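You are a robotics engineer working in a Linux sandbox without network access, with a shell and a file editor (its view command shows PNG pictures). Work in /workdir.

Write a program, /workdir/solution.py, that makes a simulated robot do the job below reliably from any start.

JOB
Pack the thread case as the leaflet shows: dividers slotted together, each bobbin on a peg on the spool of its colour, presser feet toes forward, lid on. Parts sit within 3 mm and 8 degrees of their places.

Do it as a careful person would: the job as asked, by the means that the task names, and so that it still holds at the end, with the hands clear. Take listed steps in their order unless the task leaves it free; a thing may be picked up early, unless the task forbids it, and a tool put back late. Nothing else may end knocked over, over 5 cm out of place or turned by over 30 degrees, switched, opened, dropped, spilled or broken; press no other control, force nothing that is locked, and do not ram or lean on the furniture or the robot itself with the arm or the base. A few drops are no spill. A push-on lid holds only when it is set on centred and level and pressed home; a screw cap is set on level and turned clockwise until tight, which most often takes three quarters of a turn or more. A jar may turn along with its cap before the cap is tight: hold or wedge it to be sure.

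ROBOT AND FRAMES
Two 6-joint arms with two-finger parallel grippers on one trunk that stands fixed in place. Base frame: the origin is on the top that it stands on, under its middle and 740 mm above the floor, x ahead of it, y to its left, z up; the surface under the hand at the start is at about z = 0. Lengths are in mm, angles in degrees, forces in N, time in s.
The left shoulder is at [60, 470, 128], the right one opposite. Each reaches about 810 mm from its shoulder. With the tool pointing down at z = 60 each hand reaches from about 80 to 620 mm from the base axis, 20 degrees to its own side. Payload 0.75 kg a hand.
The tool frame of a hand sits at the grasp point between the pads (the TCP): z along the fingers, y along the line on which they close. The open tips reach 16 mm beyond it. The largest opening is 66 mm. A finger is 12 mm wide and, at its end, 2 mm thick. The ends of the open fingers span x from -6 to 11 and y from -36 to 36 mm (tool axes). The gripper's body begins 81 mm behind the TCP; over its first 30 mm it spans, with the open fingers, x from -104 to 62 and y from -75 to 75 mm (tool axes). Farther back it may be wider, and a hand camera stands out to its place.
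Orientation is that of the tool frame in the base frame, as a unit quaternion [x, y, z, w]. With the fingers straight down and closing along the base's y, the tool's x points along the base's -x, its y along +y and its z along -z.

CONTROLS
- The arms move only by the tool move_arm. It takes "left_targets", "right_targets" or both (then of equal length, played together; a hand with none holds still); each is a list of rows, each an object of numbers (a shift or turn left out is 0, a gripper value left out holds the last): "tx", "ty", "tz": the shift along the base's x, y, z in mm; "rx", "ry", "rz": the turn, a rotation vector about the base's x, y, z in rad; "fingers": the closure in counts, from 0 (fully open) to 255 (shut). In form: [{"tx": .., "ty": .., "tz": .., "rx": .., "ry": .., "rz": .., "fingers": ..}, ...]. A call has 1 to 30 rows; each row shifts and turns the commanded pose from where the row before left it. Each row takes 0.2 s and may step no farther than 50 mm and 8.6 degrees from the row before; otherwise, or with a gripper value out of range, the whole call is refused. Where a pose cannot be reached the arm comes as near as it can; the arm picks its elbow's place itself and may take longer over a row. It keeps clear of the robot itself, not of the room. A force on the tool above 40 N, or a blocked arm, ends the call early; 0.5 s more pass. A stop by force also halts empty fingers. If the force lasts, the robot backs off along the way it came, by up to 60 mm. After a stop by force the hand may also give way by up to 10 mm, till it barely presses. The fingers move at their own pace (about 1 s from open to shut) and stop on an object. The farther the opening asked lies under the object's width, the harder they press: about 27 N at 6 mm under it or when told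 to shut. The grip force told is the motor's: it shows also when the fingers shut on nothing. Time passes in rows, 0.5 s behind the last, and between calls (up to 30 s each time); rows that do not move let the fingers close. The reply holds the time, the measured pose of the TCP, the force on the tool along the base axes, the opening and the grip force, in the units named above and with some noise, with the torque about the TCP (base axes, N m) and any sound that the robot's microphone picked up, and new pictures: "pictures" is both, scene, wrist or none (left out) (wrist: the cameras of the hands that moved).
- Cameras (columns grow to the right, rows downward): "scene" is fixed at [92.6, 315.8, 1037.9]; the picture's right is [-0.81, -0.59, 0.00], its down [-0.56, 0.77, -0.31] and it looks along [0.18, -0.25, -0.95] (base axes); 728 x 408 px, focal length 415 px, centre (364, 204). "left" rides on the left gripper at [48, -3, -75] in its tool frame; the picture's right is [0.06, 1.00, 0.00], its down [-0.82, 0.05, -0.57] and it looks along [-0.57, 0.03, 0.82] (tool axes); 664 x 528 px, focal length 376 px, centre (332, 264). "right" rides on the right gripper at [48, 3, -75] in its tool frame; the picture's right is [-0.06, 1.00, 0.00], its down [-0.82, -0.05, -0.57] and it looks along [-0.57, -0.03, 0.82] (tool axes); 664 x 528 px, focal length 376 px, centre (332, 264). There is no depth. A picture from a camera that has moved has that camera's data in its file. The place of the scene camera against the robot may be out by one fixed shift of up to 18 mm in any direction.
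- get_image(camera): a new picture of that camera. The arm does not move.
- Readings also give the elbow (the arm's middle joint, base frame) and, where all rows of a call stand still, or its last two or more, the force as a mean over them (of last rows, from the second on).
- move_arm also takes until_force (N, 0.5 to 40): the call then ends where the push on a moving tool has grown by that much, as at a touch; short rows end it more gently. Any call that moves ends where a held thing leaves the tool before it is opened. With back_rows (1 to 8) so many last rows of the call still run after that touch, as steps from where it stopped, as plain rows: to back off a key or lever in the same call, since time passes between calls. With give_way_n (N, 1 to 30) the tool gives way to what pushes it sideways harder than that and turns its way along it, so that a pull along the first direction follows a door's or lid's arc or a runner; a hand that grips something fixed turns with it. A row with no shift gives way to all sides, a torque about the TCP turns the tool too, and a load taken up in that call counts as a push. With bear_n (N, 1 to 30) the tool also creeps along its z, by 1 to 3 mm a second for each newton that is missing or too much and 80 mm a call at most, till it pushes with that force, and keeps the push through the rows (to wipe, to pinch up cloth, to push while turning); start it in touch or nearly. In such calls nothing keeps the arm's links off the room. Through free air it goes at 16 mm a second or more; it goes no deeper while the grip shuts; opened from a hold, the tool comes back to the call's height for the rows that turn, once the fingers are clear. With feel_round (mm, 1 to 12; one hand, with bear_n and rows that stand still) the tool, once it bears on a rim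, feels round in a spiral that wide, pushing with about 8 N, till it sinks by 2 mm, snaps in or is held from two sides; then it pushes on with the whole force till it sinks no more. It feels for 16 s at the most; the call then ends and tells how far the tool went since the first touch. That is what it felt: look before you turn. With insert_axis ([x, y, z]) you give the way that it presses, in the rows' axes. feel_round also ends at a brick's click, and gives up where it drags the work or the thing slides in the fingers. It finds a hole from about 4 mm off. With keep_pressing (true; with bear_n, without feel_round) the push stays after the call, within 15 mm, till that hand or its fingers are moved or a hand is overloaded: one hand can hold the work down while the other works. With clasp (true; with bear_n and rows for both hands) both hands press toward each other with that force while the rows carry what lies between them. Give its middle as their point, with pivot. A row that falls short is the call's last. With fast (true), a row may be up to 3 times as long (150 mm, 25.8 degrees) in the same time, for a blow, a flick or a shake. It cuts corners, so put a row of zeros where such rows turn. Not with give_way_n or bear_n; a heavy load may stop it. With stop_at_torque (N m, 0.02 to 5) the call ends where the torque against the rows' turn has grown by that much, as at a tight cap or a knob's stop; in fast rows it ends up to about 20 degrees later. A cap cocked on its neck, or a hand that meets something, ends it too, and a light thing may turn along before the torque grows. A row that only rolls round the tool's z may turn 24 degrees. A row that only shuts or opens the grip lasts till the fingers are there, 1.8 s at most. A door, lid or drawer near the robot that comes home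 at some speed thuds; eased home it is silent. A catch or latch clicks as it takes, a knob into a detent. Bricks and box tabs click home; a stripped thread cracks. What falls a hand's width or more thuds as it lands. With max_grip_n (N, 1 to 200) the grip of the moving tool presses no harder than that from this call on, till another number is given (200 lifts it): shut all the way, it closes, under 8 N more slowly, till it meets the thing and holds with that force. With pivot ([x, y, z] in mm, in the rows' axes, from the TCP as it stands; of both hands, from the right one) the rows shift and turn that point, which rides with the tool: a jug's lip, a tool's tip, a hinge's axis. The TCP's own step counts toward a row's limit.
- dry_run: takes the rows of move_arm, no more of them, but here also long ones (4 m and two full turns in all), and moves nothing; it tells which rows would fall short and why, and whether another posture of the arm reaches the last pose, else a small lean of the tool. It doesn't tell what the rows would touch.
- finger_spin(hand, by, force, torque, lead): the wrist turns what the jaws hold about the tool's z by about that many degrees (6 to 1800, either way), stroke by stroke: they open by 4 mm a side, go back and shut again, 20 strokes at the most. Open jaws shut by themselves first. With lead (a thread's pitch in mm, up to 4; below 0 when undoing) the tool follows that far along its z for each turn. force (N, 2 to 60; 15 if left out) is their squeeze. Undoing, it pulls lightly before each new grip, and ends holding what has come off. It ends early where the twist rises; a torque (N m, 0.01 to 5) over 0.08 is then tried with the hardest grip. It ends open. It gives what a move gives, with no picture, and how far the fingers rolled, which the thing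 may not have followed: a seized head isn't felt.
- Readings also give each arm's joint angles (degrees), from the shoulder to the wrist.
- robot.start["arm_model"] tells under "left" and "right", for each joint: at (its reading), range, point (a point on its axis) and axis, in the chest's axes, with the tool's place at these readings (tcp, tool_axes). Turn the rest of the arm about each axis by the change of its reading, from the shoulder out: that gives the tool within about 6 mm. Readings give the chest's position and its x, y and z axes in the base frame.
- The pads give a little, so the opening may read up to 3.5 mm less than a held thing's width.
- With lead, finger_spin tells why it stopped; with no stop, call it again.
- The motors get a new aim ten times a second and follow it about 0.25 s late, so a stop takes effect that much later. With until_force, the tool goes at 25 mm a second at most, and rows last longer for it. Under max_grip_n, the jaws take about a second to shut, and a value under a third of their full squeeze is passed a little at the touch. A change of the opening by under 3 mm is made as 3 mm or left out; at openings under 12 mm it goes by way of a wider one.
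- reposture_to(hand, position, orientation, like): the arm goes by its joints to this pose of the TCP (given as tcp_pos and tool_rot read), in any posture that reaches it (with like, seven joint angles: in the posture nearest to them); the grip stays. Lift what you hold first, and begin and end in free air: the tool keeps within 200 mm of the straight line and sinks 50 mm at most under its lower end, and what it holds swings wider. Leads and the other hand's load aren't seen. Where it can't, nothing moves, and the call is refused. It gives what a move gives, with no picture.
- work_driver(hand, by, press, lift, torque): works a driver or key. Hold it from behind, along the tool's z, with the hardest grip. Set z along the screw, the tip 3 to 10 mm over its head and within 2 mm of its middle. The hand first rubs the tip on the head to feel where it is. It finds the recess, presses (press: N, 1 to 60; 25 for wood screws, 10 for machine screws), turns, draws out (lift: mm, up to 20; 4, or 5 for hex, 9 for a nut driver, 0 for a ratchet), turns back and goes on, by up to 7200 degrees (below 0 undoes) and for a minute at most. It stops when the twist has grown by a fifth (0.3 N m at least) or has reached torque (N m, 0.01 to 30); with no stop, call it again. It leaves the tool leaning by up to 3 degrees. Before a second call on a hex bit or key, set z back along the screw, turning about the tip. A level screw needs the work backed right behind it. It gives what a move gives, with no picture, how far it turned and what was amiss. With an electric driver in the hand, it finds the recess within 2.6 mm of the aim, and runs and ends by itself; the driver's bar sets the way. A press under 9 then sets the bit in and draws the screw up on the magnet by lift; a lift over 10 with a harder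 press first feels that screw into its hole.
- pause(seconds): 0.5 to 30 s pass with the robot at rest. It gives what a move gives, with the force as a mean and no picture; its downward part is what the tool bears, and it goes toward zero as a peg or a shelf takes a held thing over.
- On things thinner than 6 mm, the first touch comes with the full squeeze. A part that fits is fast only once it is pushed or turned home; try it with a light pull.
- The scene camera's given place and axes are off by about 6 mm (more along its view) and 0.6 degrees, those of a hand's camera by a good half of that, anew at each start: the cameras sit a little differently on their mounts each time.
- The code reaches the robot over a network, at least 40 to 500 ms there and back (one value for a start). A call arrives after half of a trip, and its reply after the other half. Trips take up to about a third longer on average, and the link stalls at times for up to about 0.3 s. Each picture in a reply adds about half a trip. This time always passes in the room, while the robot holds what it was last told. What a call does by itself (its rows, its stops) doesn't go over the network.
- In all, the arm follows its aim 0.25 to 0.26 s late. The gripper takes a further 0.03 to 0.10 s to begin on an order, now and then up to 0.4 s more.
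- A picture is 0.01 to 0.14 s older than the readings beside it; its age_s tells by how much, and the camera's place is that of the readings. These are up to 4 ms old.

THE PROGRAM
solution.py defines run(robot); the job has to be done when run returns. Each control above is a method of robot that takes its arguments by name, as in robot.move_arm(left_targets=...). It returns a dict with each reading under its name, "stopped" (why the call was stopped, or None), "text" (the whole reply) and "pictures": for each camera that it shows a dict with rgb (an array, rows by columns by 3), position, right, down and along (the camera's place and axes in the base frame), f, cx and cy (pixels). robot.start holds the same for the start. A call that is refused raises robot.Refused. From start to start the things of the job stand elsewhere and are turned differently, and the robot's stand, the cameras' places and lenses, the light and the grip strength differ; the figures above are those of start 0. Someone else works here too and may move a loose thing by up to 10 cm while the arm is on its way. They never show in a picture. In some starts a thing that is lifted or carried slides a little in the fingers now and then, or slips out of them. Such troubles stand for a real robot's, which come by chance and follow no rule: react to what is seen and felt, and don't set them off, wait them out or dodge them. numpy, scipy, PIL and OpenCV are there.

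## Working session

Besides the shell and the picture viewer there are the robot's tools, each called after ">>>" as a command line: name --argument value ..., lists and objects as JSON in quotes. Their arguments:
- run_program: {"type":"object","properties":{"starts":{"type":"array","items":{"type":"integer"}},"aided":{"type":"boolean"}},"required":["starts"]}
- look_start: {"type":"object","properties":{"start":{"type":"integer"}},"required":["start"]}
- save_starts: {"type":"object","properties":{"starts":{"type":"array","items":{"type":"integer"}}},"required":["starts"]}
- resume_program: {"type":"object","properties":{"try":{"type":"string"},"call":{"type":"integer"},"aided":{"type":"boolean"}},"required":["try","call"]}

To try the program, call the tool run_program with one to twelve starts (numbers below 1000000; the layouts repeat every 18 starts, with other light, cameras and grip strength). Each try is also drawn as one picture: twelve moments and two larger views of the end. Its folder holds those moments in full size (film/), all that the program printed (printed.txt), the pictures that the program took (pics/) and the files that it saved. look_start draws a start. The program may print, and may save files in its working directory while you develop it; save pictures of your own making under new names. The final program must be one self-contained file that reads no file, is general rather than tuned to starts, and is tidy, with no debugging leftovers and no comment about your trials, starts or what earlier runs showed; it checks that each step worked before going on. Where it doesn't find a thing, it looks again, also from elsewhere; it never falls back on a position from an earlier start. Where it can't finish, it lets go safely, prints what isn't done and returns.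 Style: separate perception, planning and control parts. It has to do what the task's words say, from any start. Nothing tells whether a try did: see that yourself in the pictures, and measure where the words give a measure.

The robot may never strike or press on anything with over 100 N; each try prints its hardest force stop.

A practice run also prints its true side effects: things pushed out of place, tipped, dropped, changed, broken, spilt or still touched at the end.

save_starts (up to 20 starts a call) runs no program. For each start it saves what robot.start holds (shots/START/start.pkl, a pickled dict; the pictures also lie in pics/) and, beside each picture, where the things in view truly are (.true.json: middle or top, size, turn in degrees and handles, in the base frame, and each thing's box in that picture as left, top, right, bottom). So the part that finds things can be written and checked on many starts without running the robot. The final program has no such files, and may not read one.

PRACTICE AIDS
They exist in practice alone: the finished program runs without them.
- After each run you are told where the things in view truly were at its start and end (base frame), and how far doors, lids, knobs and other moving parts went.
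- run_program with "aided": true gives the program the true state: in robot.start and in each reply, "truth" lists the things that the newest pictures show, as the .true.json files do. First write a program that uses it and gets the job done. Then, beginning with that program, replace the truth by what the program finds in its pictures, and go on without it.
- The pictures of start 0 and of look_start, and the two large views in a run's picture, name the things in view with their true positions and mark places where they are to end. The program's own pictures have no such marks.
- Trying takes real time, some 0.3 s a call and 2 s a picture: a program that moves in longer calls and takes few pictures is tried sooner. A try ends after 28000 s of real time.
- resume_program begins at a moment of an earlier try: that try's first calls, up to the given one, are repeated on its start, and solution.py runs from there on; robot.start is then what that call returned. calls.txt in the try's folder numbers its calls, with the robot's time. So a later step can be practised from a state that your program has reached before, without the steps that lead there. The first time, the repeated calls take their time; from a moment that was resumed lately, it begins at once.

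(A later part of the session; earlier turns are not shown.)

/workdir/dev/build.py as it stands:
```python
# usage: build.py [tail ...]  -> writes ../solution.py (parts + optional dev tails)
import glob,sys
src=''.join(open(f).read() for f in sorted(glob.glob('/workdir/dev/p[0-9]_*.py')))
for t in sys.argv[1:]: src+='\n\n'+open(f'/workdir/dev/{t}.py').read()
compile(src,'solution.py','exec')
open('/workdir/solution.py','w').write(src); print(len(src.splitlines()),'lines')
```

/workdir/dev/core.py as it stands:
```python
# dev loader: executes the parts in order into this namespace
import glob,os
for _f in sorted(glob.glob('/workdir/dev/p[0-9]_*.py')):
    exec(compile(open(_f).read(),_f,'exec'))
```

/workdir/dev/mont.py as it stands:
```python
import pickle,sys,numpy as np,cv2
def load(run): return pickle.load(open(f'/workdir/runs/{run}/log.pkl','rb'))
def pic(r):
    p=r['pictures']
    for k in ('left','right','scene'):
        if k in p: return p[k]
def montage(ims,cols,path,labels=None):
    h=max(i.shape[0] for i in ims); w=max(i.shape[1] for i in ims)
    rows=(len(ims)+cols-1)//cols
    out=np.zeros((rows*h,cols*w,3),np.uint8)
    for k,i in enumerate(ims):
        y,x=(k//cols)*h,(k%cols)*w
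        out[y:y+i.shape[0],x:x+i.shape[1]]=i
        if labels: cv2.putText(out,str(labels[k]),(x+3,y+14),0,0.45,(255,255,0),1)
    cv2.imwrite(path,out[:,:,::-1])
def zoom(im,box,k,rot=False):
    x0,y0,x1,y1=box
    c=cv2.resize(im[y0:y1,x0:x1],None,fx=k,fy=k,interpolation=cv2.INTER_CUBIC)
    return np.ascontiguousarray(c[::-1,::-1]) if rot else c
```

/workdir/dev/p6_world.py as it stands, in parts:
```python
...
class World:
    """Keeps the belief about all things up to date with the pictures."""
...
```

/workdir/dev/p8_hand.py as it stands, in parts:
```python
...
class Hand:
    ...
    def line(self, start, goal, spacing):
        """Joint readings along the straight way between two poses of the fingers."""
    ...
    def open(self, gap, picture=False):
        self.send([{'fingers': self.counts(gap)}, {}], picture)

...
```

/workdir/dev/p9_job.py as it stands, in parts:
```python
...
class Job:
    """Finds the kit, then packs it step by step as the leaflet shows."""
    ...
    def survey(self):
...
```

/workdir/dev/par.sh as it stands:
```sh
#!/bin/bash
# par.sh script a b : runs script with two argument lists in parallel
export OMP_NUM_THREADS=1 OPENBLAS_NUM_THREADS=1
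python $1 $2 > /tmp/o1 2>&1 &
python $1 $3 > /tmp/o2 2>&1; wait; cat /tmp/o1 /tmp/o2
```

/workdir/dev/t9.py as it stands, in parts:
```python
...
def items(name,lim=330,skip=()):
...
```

>>> run_program --starts '[18,19,21,23,28,29,30,31]' --aided true

```text
start 18: the program ran to its end; ended at 63 s after 22 calls; force stops 0; side effects: none; picture: runs/011_start18/film.png
truly, at the start (base frame, mm): thread case middle [347.0, 40.0, 15.0], turned -92.0 degrees; long divider middle [446.0, 374.0, 22.0], turned -88.0 degrees; short divider middle [366.0, 372.0, 22.0], turned -88.0 degrees; short divider middle [406.0, 373.0, 22.0], turned -88.0 degrees; red spool middle [432.0, 192.0, 29.0], turned 88.0 degrees; bobbin peg middle [243.0, 43.0, 19.0], turned -1.0 degrees; red bobbin middle [299.0, 281.0, 30.0], turned -78.0 degrees; teal spool middle [328.0, 201.0, 29.0], turned -170.0 degrees; bobbin peg middle [313.0, -210.0, 19.0], turned 67.0 degrees; teal bobbin middle [275.0, 395.0, 30.0], turned -78.0 degrees; purple spool middle [117.0, 176.0, 29.0], turned -143.0 degrees; bobbin peg middle [241.0, 211.0, 19.0], turned -79.0 degrees; purple bobbin middle [287.0, 338.0, 30.0], turned -78.0 degrees; foot block middle [298.0, -285.0, 19.0], turned -78.0 degrees; gold presser foot middle [455.0, -80.0, 19.0], turned 175.0 degrees; white presser foot middle [181.0, -178.0, 19.0], turned 65.0 degrees
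truly, at the end (base frame, mm): thread case middle [347.0, 40.0, 15.0], turned -92.0 degrees; long divider middle [446.0, 374.0, 22.0], turned -88.0 degrees; short divider middle [366.0, 372.0, 22.0], turned -88.0 degrees; short divider middle [406.0, 373.0, 22.0], turned -88.0 degrees; red spool middle [432.0, 192.0, 29.0], turned 88.0 degrees; bobbin peg middle [243.0, 43.0, 19.0], turned -1.0 degrees; red bobbin middle [299.0, 281.0, 30.0], turned -78.0 degrees; teal spool middle [328.0, 201.0, 29.0], turned -170.0 degrees; bobbin peg middle [313.0, -210.0, 19.0], turned 67.0 degrees; teal bobbin middle [275.0, 395.0, 30.0], turned -78.0 degrees; purple spool middle [117.0, 176.0, 29.0], turned -143.0 degrees; bobbin peg middle [241.0, 211.0, 19.0], turned -79.0 degrees; purple bobbin middle [287.0, 338.0, 30.0], turned -78.0 degrees; foot block middle [298.0, -285.0, 19.0], turned -78.0 degrees; gold presser foot middle [455.0, -80.0, 19.0], turned 175.0 degrees; white presser foot middle [181.0, -178.0, 19.0], turned 65.0 degrees
calls 22 cpu 5

start 19: the program ran to its end; ended at 63 s after 23 calls; force stops 0; side effects: none; picture: runs/011_start19/film.png
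truly, at the start (base frame, mm): thread case middle [210.0, -29.0, 15.0], turned 2.0 degrees; long divider middle [518.0, 230.0, 22.0], turned -90.0 degrees; short divider middle [438.0, 230.0, 22.0], turned -90.0 degrees; short divider middle [478.0, 230.0, 22.0], turned -90.0 degrees; red spool middle [432.0, 358.0, 29.0], turned -46.0 degrees; bobbin peg middle [380.0, 136.0, 19.0], turned -13.0 degrees; red bobbin middle [150.0, 103.0, 30.0], turned -100.0 degrees; teal spool middle [419.0, 57.0, 29.0], turned 124.0 degrees; bobbin peg middle [275.0, -253.0, 19.0], turned 5.0 degrees; teal bobbin middle [170.0, 218.0, 30.0], turned -100.0 degrees; purple spool middle [325.0, 194.0, 29.0], turned 161.0 degrees; bobbin peg middle [498.0, 102.0, 19.0], turned -11.0 degrees; purple bobbin middle [160.0, 160.0, 30.0], turned -100.0 degrees; foot block middle [341.0, -227.0, 19.0], turned 176.0 degrees; gold presser foot middle [199.0, -253.0, 19.0], turned 107.0 degrees; black presser foot middle [406.0, -51.0, 19.0], turned 0.0 degrees
truly, at the end (base frame, mm): thread case middle [210.0, -29.0, 15.0], turned 2.0 degrees; long divider middle [518.0, 230.0, 22.0], turned -90.0 degrees; short divider middle [438.0, 230.0, 22.0], turned -90.0 degrees; short divider middle [478.0, 230.0, 22.0], turned -90.0 degrees; red spool middle [432.0, 358.0, 29.0], turned -46.0 degrees; bobbin peg middle [380.0, 136.0, 19.0], turned -13.0 degrees; red bobbin middle [150.0, 103.0, 30.0], turned -100.0 degrees; teal spool middle [419.0, 57.0, 29.0], turned 124.0 degrees; bobbin peg middle [275.0, -253.0, 19.0], turned 5.0 degrees; teal bobbin middle [170.0, 218.0, 30.0], turned -100.0 degrees; purple spool middle [325.0, 194.0, 29.0], turned 161.0 degrees; bobbin peg middle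 [498.0, 102.0, 19.0], turned -11.0 degrees; purple bobbin middle [160.0, 160.0, 30.0], turned -100.0 degrees; foot block middle [341.0, -227.0, 19.0], turned 176.0 degrees; gold presser foot middle [199.0, -253.0, 19.0], turned 107.0 degrees; white presser foot middle [299.0, -351.0, 19.0], turned 162.0 degrees
calls 23 cpu 6

start 21: the program ran to its end; ended at 63 s after 22 calls; force stops 0; side effects: none; picture: runs/011_start21/film.png
truly, at the start (base frame, mm): thread case middle [376.0, 26.0, 15.0], turned 89.0 degrees; long divider middle [518.0, 330.0, 22.0], turned -90.0 degrees; short divider middle [438.0, 330.0, 22.0], turned -90.0 degrees; short divider middle [478.0, 330.0, 22.0], turned -90.0 degrees; red spool middle [470.0, 450.0, 29.0], turned 65.0 degrees; bobbin peg middle [255.0, 165.0, 19.0], turned -120.0 degrees; red bobbin middle [174.0, 191.0, 30.0], turned -65.0 degrees; teal spool middle [329.0, 271.0, 29.0], turned -123.0 degrees; bobbin peg middle [496.0, 61.0, 29.0], turned -94.0 degrees; teal bobbin middle [125.0, 296.0, 30.0], turned -65.0 degrees; purple spool middle [369.0, 424.0, 29.0], turned 79.0 degrees; bobbin peg middle [506.0, 187.0, 19.0], turned -152.0 degrees; purple bobbin middle [149.0, 243.0, 30.0], turned -65.0 degrees; foot block middle [44.0, -164.0, 19.0], turned -165.0 degrees; gold presser foot middle [253.0, -111.0, 19.0], turned 173.0 degrees; white presser foot middle [260.0, 63.0, 19.0], turned 148.0 degrees
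truly, at the end (base frame, mm): thread case middle [376.0, 26.0, 15.0], turned 89.0 degrees; long divider middle [518.0, 330.0, 22.0], turned -90.0 degrees; short divider middle [438.0, 330.0, 22.0], turned -90.0 degrees; short divider middle [478.0, 330.0, 22.0], turned -90.0 degrees; red spool middle [470.0, 450.0, 29.0], turned 65.0 degrees; bobbin peg middle [255.0, 165.0, 19.0], turned -120.0 degrees; red bobbin middle [174.0, 191.0, 30.0], turned -65.0 degrees; teal spool middle [329.0, 271.0, 29.0], turned -123.0 degrees; bobbin peg middle [496.0, 61.0, 29.0], turned -94.0 degrees; teal bobbin middle [125.0, 296.0, 30.0], turned -65.0 degrees; purple spool middle [369.0, 424.0, 29.0], turned 79.0 degrees; bobbin peg middle [506.0, 187.0, 19.0], turned -152.0 degrees; purple bobbin middle [149.0, 243.0, 30.0], turned -65.0 degrees; foot block middle [44.0, -164.0, 19.0], turned -165.0 degrees; gold presser foot middle [253.0, -111.0, 19.0], turned 173.0 degrees; white presser foot middle [260.0, 63.0, 19.0], turned 148.0 degrees
calls 22 cpu 6

start 23: the program ran to its end; ended at 72 s after 22 calls; force stops 0; side effects: none; picture: runs/011_start23/film.png
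truly, at the start (base frame, mm): thread case middle [343.0, 54.0, 15.0], turned 89.0 degrees; long divider middle [447.0, 426.0, 22.0], turned -78.0 degrees; short divider middle [368.0, 409.0, 22.0], turned -78.0 degrees; short divider middle [408.0, 418.0, 22.0], turned -78.0 degrees; red spool middle [138.0, 174.0, 29.0], turned -67.0 degrees; bobbin peg middle [447.0, 130.0, 10.0], turned 50.0 degrees; red bobbin middle [268.0, 308.0, 30.0], turned -95.0 degrees; teal spool middle [361.0, 218.0, 29.0], turned -105.0 degrees; bobbin peg middle [239.0, 50.0, 19.0], turned -71.0 degrees; teal bobbin middle [279.0, 424.0, 30.0], turned -95.0 degrees; purple spool middle [458.0, 234.0, 29.0], turned -20.0 degrees; bobbin peg middle [450.0, -31.0, 19.0], turned -10.0 degrees; purple bobbin middle [273.0, 366.0, 30.0], turned -95.0 degrees; foot block middle [100.0, -187.0, 19.0], turned -144.0 degrees; gold presser foot middle [256.0, -168.0, 19.0], turned -179.0 degrees; white presser foot middle [199.0, -185.0, 19.0], turned 94.0 degrees
truly, at the end (base frame, mm): thread case middle [343.0, 54.0, 15.0], turned 89.0 degrees; long divider middle [447.0, 426.0, 22.0], turned -78.0 degrees; short divider middle [368.0, 409.0, 22.0], turned -78.0 degrees; short divider middle [408.0, 418.0, 22.0], turned -78.0 degrees; red spool middle [138.0, 174.0, 29.0], turned -67.0 degrees; bobbin peg middle [447.0, 130.0, 10.0], turned 50.0 degrees; red bobbin middle [268.0, 308.0, 30.0], turned -95.0 degrees; teal spool middle [361.0, 218.0, 29.0], turned -105.0 degrees; bobbin peg middle [239.0, 50.0, 19.0], turned -71.0 degrees; teal bobbin middle [279.0, 424.0, 30.0], turned -95.0 degrees; purple spool middle [458.0, 234.0, 29.0], turned -20.0 degrees; bobbin peg middle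 [450.0, -31.0, 19.0], turned -10.0 degrees; purple bobbin middle [273.0, 366.0, 30.0], turned -95.0 degrees; foot block middle [100.0, -187.0, 19.0], turned -144.0 degrees; gold presser foot middle [256.0, -168.0, 19.0], turned -179.0 degrees; white presser foot middle [199.0, -185.0, 19.0], turned 94.0 degrees
calls 22 cpu 6

start 28: the program ran to its end; ended at 78 s after 23 calls; force stops 0; side effects: none; picture: runs/011_start28/film.png
truly, at the start (base frame, mm): thread case middle [238.0, -37.0, 15.0], turned 62.0 degrees; long divider middle [507.0, 231.0, 22.0], turned -89.0 degrees; short divider middle [427.0, 229.0, 22.0], turned -89.0 degrees; short divider middle [467.0, 230.0, 22.0], turned -89.0 degrees; red spool middle [455.0, 339.0, 29.0], turned -13.0 degrees; bobbin peg middle [693.0, 205.0, 19.0], turned -127.0 degrees; red bobbin middle [260.0, 144.0, 30.0], turned -91.0 degrees; teal spool middle [277.0, 382.0, 29.0], turned 17.0 degrees; bobbin peg middle [454.0, 75.0, 19.0], turned -90.0 degrees; teal bobbin middle [262.0, 260.0, 30.0], turned -91.0 degrees; purple spool middle [164.0, 194.0, 29.0], turned 74.0 degrees; bobbin peg middle [378.0, 205.0, 19.0], turned -4.0 degrees; purple bobbin middle [261.0, 202.0, 30.0], turned -91.0 degrees; gold presser foot middle [559.0, -305.0, 19.0], turned -151.0 degrees; white presser foot middle [341.0, -365.0, 19.0], turned 68.0 degrees; black presser foot middle [311.0, -252.0, 19.0], turned -174.0 degrees
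truly, at the end (base frame, mm): thread case middle [238.0, -37.0, 15.0], turned 62.0 degrees; long divider middle [507.0, 231.0, 22.0], turned -89.0 degrees; short divider middle [427.0, 229.0, 22.0], turned -89.0 degrees; short divider middle [467.0, 230.0, 22.0], turned -89.0 degrees; red spool middle [455.0, 339.0, 29.0], turned -13.0 degrees; bobbin peg middle [693.0, 205.0, 19.0], turned -127.0 degrees; red bobbin middle [260.0, 144.0, 30.0], turned -91.0 degrees; teal spool middle [277.0, 382.0, 29.0], turned 17.0 degrees; bobbin peg middle [454.0, 75.0, 19.0], turned -90.0 degrees; teal bobbin middle [262.0, 260.0, 30.0], turned -91.0 degrees; purple spool middle [164.0, 194.0, 29.0], turned 74.0 degrees; bobbin peg middle [378.0, 205.0, 19.0], turned -4.0 degrees; purple bobbin middle [261.0, 202.0, 30.0], turned -91.0 degrees; foot block middle [230.0, -403.0, 19.0], turned -15.0 degrees; gold presser foot middle [559.0, -305.0, 19.0], turned -151.0 degrees; white presser foot middle [341.0, -365.0, 19.0], turned 68.0 degrees
calls 23 cpu 6

start 29: the program ran to its end; ended at 60 s after 21 calls; force stops 0; side effects: none; picture: runs/011_start29/film.png
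truly, at the start (base frame, mm): thread case middle [235.0, -126.0, 15.0], turned -7.0 degrees; long divider middle [436.0, 226.0, 22.0], turned -96.0 degrees; short divider middle [356.0, 234.0, 22.0], turned -96.0 degrees; short divider middle [396.0, 230.0, 22.0], turned -96.0 degrees; red spool middle [444.0, 379.0, 29.0], turned -137.0 degrees; bobbin peg middle [266.0, 249.0, 19.0], turned -168.0 degrees; red bobbin middle [203.0, 143.0, 30.0], turned -72.0 degrees; teal spool middle [211.0, 15.0, 29.0], turned -171.0 degrees; bobbin peg middle [297.0, 44.0, 19.0], turned 119.0 degrees; teal bobbin middle [168.0, 253.0, 30.0], turned -72.0 degrees; purple spool middle [362.0, 28.0, 29.0], turned -30.0 degrees; bobbin peg middle [427.0, 67.0, 19.0], turned 137.0 degrees; purple bobbin middle [185.0, 198.0, 30.0], turned -72.0 degrees; foot block middle [229.0, -343.0, 19.0], turned 98.0 degrees; gold presser foot middle [200.0, -443.0, 19.0], turned 113.0 degrees; white presser foot middle [127.0, -270.0, 19.0], turned 106.0 degrees
truly, at the end (base frame, mm): thread case middle [235.0, -126.0, 15.0], turned -7.0 degrees; long divider middle [436.0, 226.0, 22.0], turned -96.0 degrees; short divider middle [356.0, 234.0, 22.0], turned -96.0 degrees; short divider middle [396.0, 230.0, 22.0], turned -96.0 degrees; red spool middle [444.0, 379.0, 29.0], turned -137.0 degrees; bobbin peg middle [266.0, 249.0, 19.0], turned -168.0 degrees; red bobbin middle [203.0, 143.0, 30.0], turned -72.0 degrees; teal spool middle [211.0, 15.0, 29.0], turned -171.0 degrees; bobbin peg middle [297.0, 44.0, 19.0], turned 119.0 degrees; teal bobbin middle [168.0, 253.0, 30.0], turned -72.0 degrees; purple spool middle [362.0, 28.0, 29.0], turned -30.0 degrees; bobbin peg middle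 [427.0, 67.0, 19.0], turned 137.0 degrees; purple bobbin middle [185.0, 198.0, 30.0], turned -72.0 degrees; foot block middle [229.0, -343.0, 19.0], turned 98.0 degrees; gold presser foot middle [200.0, -443.0, 19.0], turned 113.0 degrees; white presser foot middle [127.0, -270.0, 19.0], turned 106.0 degrees
calls 21 cpu 6

start 30: the program ran to its end; ended at 66 s after 21 calls; force stops 0; side effects: none; picture: runs/011_start30/film.png
truly, at the start (base frame, mm): thread case middle [357.0, -47.0, 15.0], turned -78.0 degrees; long divider middle [496.0, 272.0, 22.0], turned -102.0 degrees; short divider middle [418.0, 289.0, 22.0], turned -102.0 degrees; short divider middle [457.0, 280.0, 22.0], turned -102.0 degrees; red spool middle [239.0, 248.0, 29.0], turned -14.0 degrees; bobbin peg middle [477.0, -198.0, 19.0], turned -80.0 degrees; red bobbin middle [136.0, 124.0, 30.0], turned -93.0 degrees; teal spool middle [215.0, -68.0, 29.0], turned 21.0 degrees; bobbin peg middle [289.0, 107.0, 19.0], turned -169.0 degrees; teal bobbin middle [142.0, 240.0, 30.0], turned -93.0 degrees; purple spool middle [273.0, 328.0, 29.0], turned 80.0 degrees; bobbin peg middle [425.0, -227.0, 19.0], turned 149.0 degrees; purple bobbin middle [139.0, 182.0, 30.0], turned -93.0 degrees; foot block middle [184.0, -351.0, 19.0], turned -11.0 degrees; gold presser foot middle [268.0, -418.0, 19.0], turned -169.0 degrees; white presser foot middle [146.0, -28.0, 19.0], turned 5.0 degrees
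truly, at the end (base frame, mm): thread case middle [357.0, -47.0, 15.0], turned -78.0 degrees; long divider middle [496.0, 272.0, 22.0], turned -102.0 degrees; short divider middle [418.0, 289.0, 22.0], turned -102.0 degrees; short divider middle [457.0, 280.0, 22.0], turned -102.0 degrees; red spool middle [239.0, 248.0, 29.0], turned -14.0 degrees; bobbin peg middle [477.0, -198.0, 19.0], turned -80.0 degrees; red bobbin middle [136.0, 124.0, 30.0], turned -93.0 degrees; teal spool middle [215.0, -68.0, 29.0], turned 21.0 degrees; bobbin peg middle [289.0, 107.0, 19.0], turned -169.0 degrees; teal bobbin middle [142.0, 240.0, 30.0], turned -93.0 degrees; purple spool middle [273.0, 328.0, 29.0], turned 80.0 degrees; bobbin peg middle [425.0, -227.0, 19.0], turned 149.0 degrees; purple bobbin middle [139.0, 182.0, 30.0], turned -93.0 degrees; foot block middle [184.0, -351.0, 19.0], turned -11.0 degrees; gold presser foot middle [268.0, -418.0, 19.0], turned -169.0 degrees; white presser foot middle [146.0, -28.0, 19.0], turned 5.0 degrees
calls 21 cpu 6

start 31: the program ran to its end; ended at 61 s after 21 calls; force stops 0; side effects: none; picture: runs/011_start31/film.png
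truly, at the start (base frame, mm): thread case middle [276.0, 51.0, 15.0], turned -29.0 degrees; long divider middle [455.0, 338.0, 22.0], turned -119.0 degrees; short divider middle [385.0, 377.0, 22.0], turned -119.0 degrees; short divider middle [420.0, 358.0, 22.0], turned -119.0 degrees; red spool middle [486.0, 200.0, 29.0], turned -64.0 degrees; bobbin peg middle [419.0, 127.0, 10.0], turned -90.0 degrees; red bobbin middle [292.0, 233.0, 30.0], turned -87.0 degrees; teal spool middle [585.0, 360.0, 29.0], turned -177.0 degrees; bobbin peg middle [387.0, -94.0, 19.0], turned 143.0 degrees; teal bobbin middle [285.0, 348.0, 30.0], turned -87.0 degrees; purple spool middle [99.0, 322.0, 29.0], turned -116.0 degrees; bobbin peg middle [442.0, -70.0, 19.0], turned -141.0 degrees; purple bobbin middle [288.0, 290.0, 30.0], turned -87.0 degrees; foot block middle [174.0, -301.0, 19.0], turned -119.0 degrees; gold presser foot middle [198.0, -147.0, 19.0], turned -110.0 degrees; white presser foot middle [358.0, -146.0, 19.0], turned -83.0 degrees
truly, at the end (base frame, mm): thread case middle [276.0, 51.0, 15.0], turned -29.0 degrees; long divider middle [455.0, 338.0, 22.0], turned -119.0 degrees; short divider middle [385.0, 377.0, 22.0], turned -119.0 degrees; short divider middle [420.0, 358.0, 22.0], turned -119.0 degrees; red spool middle [486.0, 200.0, 29.0], turned -64.0 degrees; bobbin peg middle [419.0, 127.0, 10.0], turned -90.0 degrees; red bobbin middle [292.0, 233.0, 30.0], turned -87.0 degrees; teal spool middle [585.0, 360.0, 29.0], turned -177.0 degrees; bobbin peg middle [387.0, -94.0, 19.0], turned 143.0 degrees; teal bobbin middle [285.0, 348.0, 30.0], turned -87.0 degrees; purple spool middle [99.0, 322.0, 29.0], turned -116.0 degrees; bobbin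 peg middle [442.0, -70.0, 19.0], turned -141.0 degrees; purple bobbin middle [288.0, 290.0, 30.0], turned -87.0 degrees; foot block middle [174.0, -301.0, 19.0], turned -119.0 degrees; gold presser foot middle [198.0, -147.0, 19.0], turned -110.0 degrees; white presser foot middle [358.0, -146.0, 19.0], turned -83.0 degrees
calls 21 cpu 6
```

```bash
cd /workdir/dev
cat >> replay.py <<'E'
class Player:
    Refused=RuntimeError
    def __init__(s,run):
        s.L=[]; f=open(f'/workdir/runs/{run}/rec.pkl','rb')
        try:
            while 1: s.L.append(pickle.load(f))
        except EOFError: pass
        s.n=0; s.start=s.get(0)
    def get(s,i):
        d=dict(s.L[i][2]); d['pictures']={k:{**p,'rgb':cv2.imdecode(p['rgb'],1)} for k,p in d['pictures'].items()}; s.last=d; return d
    def __getattr__(s,name):
        if name.startswith('_'): raise AttributeError(name)
        def call(**kw):
            s.n+=1
            if s.n>=len(s.L) or s.L[s.n][0]!=name: raise EOFError(f'replay diverged at {s.n} {name}')
            return s.get(s.n)
        return call
SURVEYS=[f'011_start{n}' for n in (18,19,21,23,28,29,30,31)]
E
cat > t13.py <<'E'
from replay import *
for run in [SURVEYS[int(a)] for a in sys.argv[1:]]:
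    r=Player(run); J=Job(r); keep=[]; line=[]
    J.world.take_stock=lambda views,*a: keep.extend(views)
    m0=World.measure
    def m(self,v,th):
        self.last=None; x=m0(self,v,th); line.append('%.2f/%.2f'%self.last[:2] if self.last else '-'); return x
    World.measure=m; J.survey(); World.measure=m0
    print(run,*line,[np.sqrt(np.diag(J.world.belief.cov)[J.world.belief.slots[h.tool]])[:6].round(1).tolist() for h in J.hands])
    truth=[t for e in r.L for t in (e[2].get('truth') or [])]; U=[]
    for t in truth:
        if not any(u['name']==t['name'] and u['centre']==t['centre'] for u in U): U.append(t)
    del J.world.take_stock; J.robot=None
    for h in J.hands: h.robot=None
    pickle.dump((J,keep,U),open(f'/tmp/s_{run}.pkl','wb'))
print(sorted({u['name'] for u in U}))
E
./par.sh t13.py "0 1 2 3" "4 5 6 7"
```

```text
011_start18 0.42/0.39 0.52/0.82 0.51/0.84 0.48/0.83 0.41/0.78 0.37/0.74 0.43/0.82 0.41/0.82 [[0.3, 0.4, 0.5, 0.3, 0.4, 0.5], [0.3, 0.3, 0.5, 0.2, 0.4, 0.4]]
011_start19 0.41/0.40 0.43/0.81 0.45/0.80 0.51/0.83 0.50/0.83 0.52/0.80 0.53/0.80 0.50/0.84 [[0.4, 0.3, 0.4, 0.3, 0.4, 0.6], [0.4, 0.3, 0.5, 0.3, 0.4, 0.6]]
011_start21 0.40/0.43 0.46/0.77 0.49/0.83 0.51/0.80 0.42/0.72 0.38/0.71 0.43/0.73 0.40/0.80 [[0.3, 0.3, 0.5, 0.3, 0.4, 0.5], [0.3, 0.3, 0.5, 0.2, 0.4, 0.4]]
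011_start23 0.41/0.38 0.54/0.84 0.51/0.84 0.48/0.85 0.44/0.79 0.33/0.77 0.43/0.81 0.39/0.80 [[0.3, 0.4, 0.5, 0.3, 0.4, 0.5], [0.3, 0.4, 0.5, 0.2, 0.4, 0.5]]
['bobbin peg', 'foot block', 'gold presser foot', 'long divider', 'purple bobbin', 'purple spool', 'red bobbin', 'red spool', 'short divider', 'teal bobbin', 'teal spool', 'thread case', 'white presser foot']
011_start28 0.39/0.36 0.37/0.77 0.30/0.72 0.29/0.62 0.31/0.67 0.60/0.83 0.51/0.86 0.46/0.81 [[0.4, 0.3, 0.5, 0.3, 0.4, 0.6], [0.4, 0.3, 0.5, 0.3, 0.4, 0.5]]
011_start29 0.41/0.40 0.47/0.83 0.41/0.82 0.37/0.81 0.45/0.78 0.39/0.79 0.45/0.79 0.48/0.78 [[0.3, 0.4, 0.5, 0.3, 0.4, 0.5], [0.4, 0.3, 0.5, 0.3, 0.4, 0.6]]
011_start30 0.43/0.43 0.44/0.80 0.47/0.84 0.40/0.74 0.40/0.73 0.37/0.73 0.50/0.76 0.54/0.82 [[0.3, 0.4, 0.5, 0.2, 0.4, 0.4], [0.3, 0.3, 0.5, 0.3, 0.4, 0.5]]
011_start31 0.45/0.36 0.55/0.82 0.48/0.79 0.50/0.72 0.46/0.75 0.48/0.79 0.42/0.77 0.44/0.77 [[0.3, 0.3, 0.5, 0.2, 0.4, 0.5], [0.4, 0.3, 0.5, 0.3, 0.4, 0.6]]
['black presser foot', 'bobbin peg', 'foot block', 'gold presser foot', 'long divider', 'purple bobbin', 'purple spool', 'red bobbin', 'red spool', 'short divider', 'teal bobbin', 'teal spool', 'thread case', 'white presser foot']
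```

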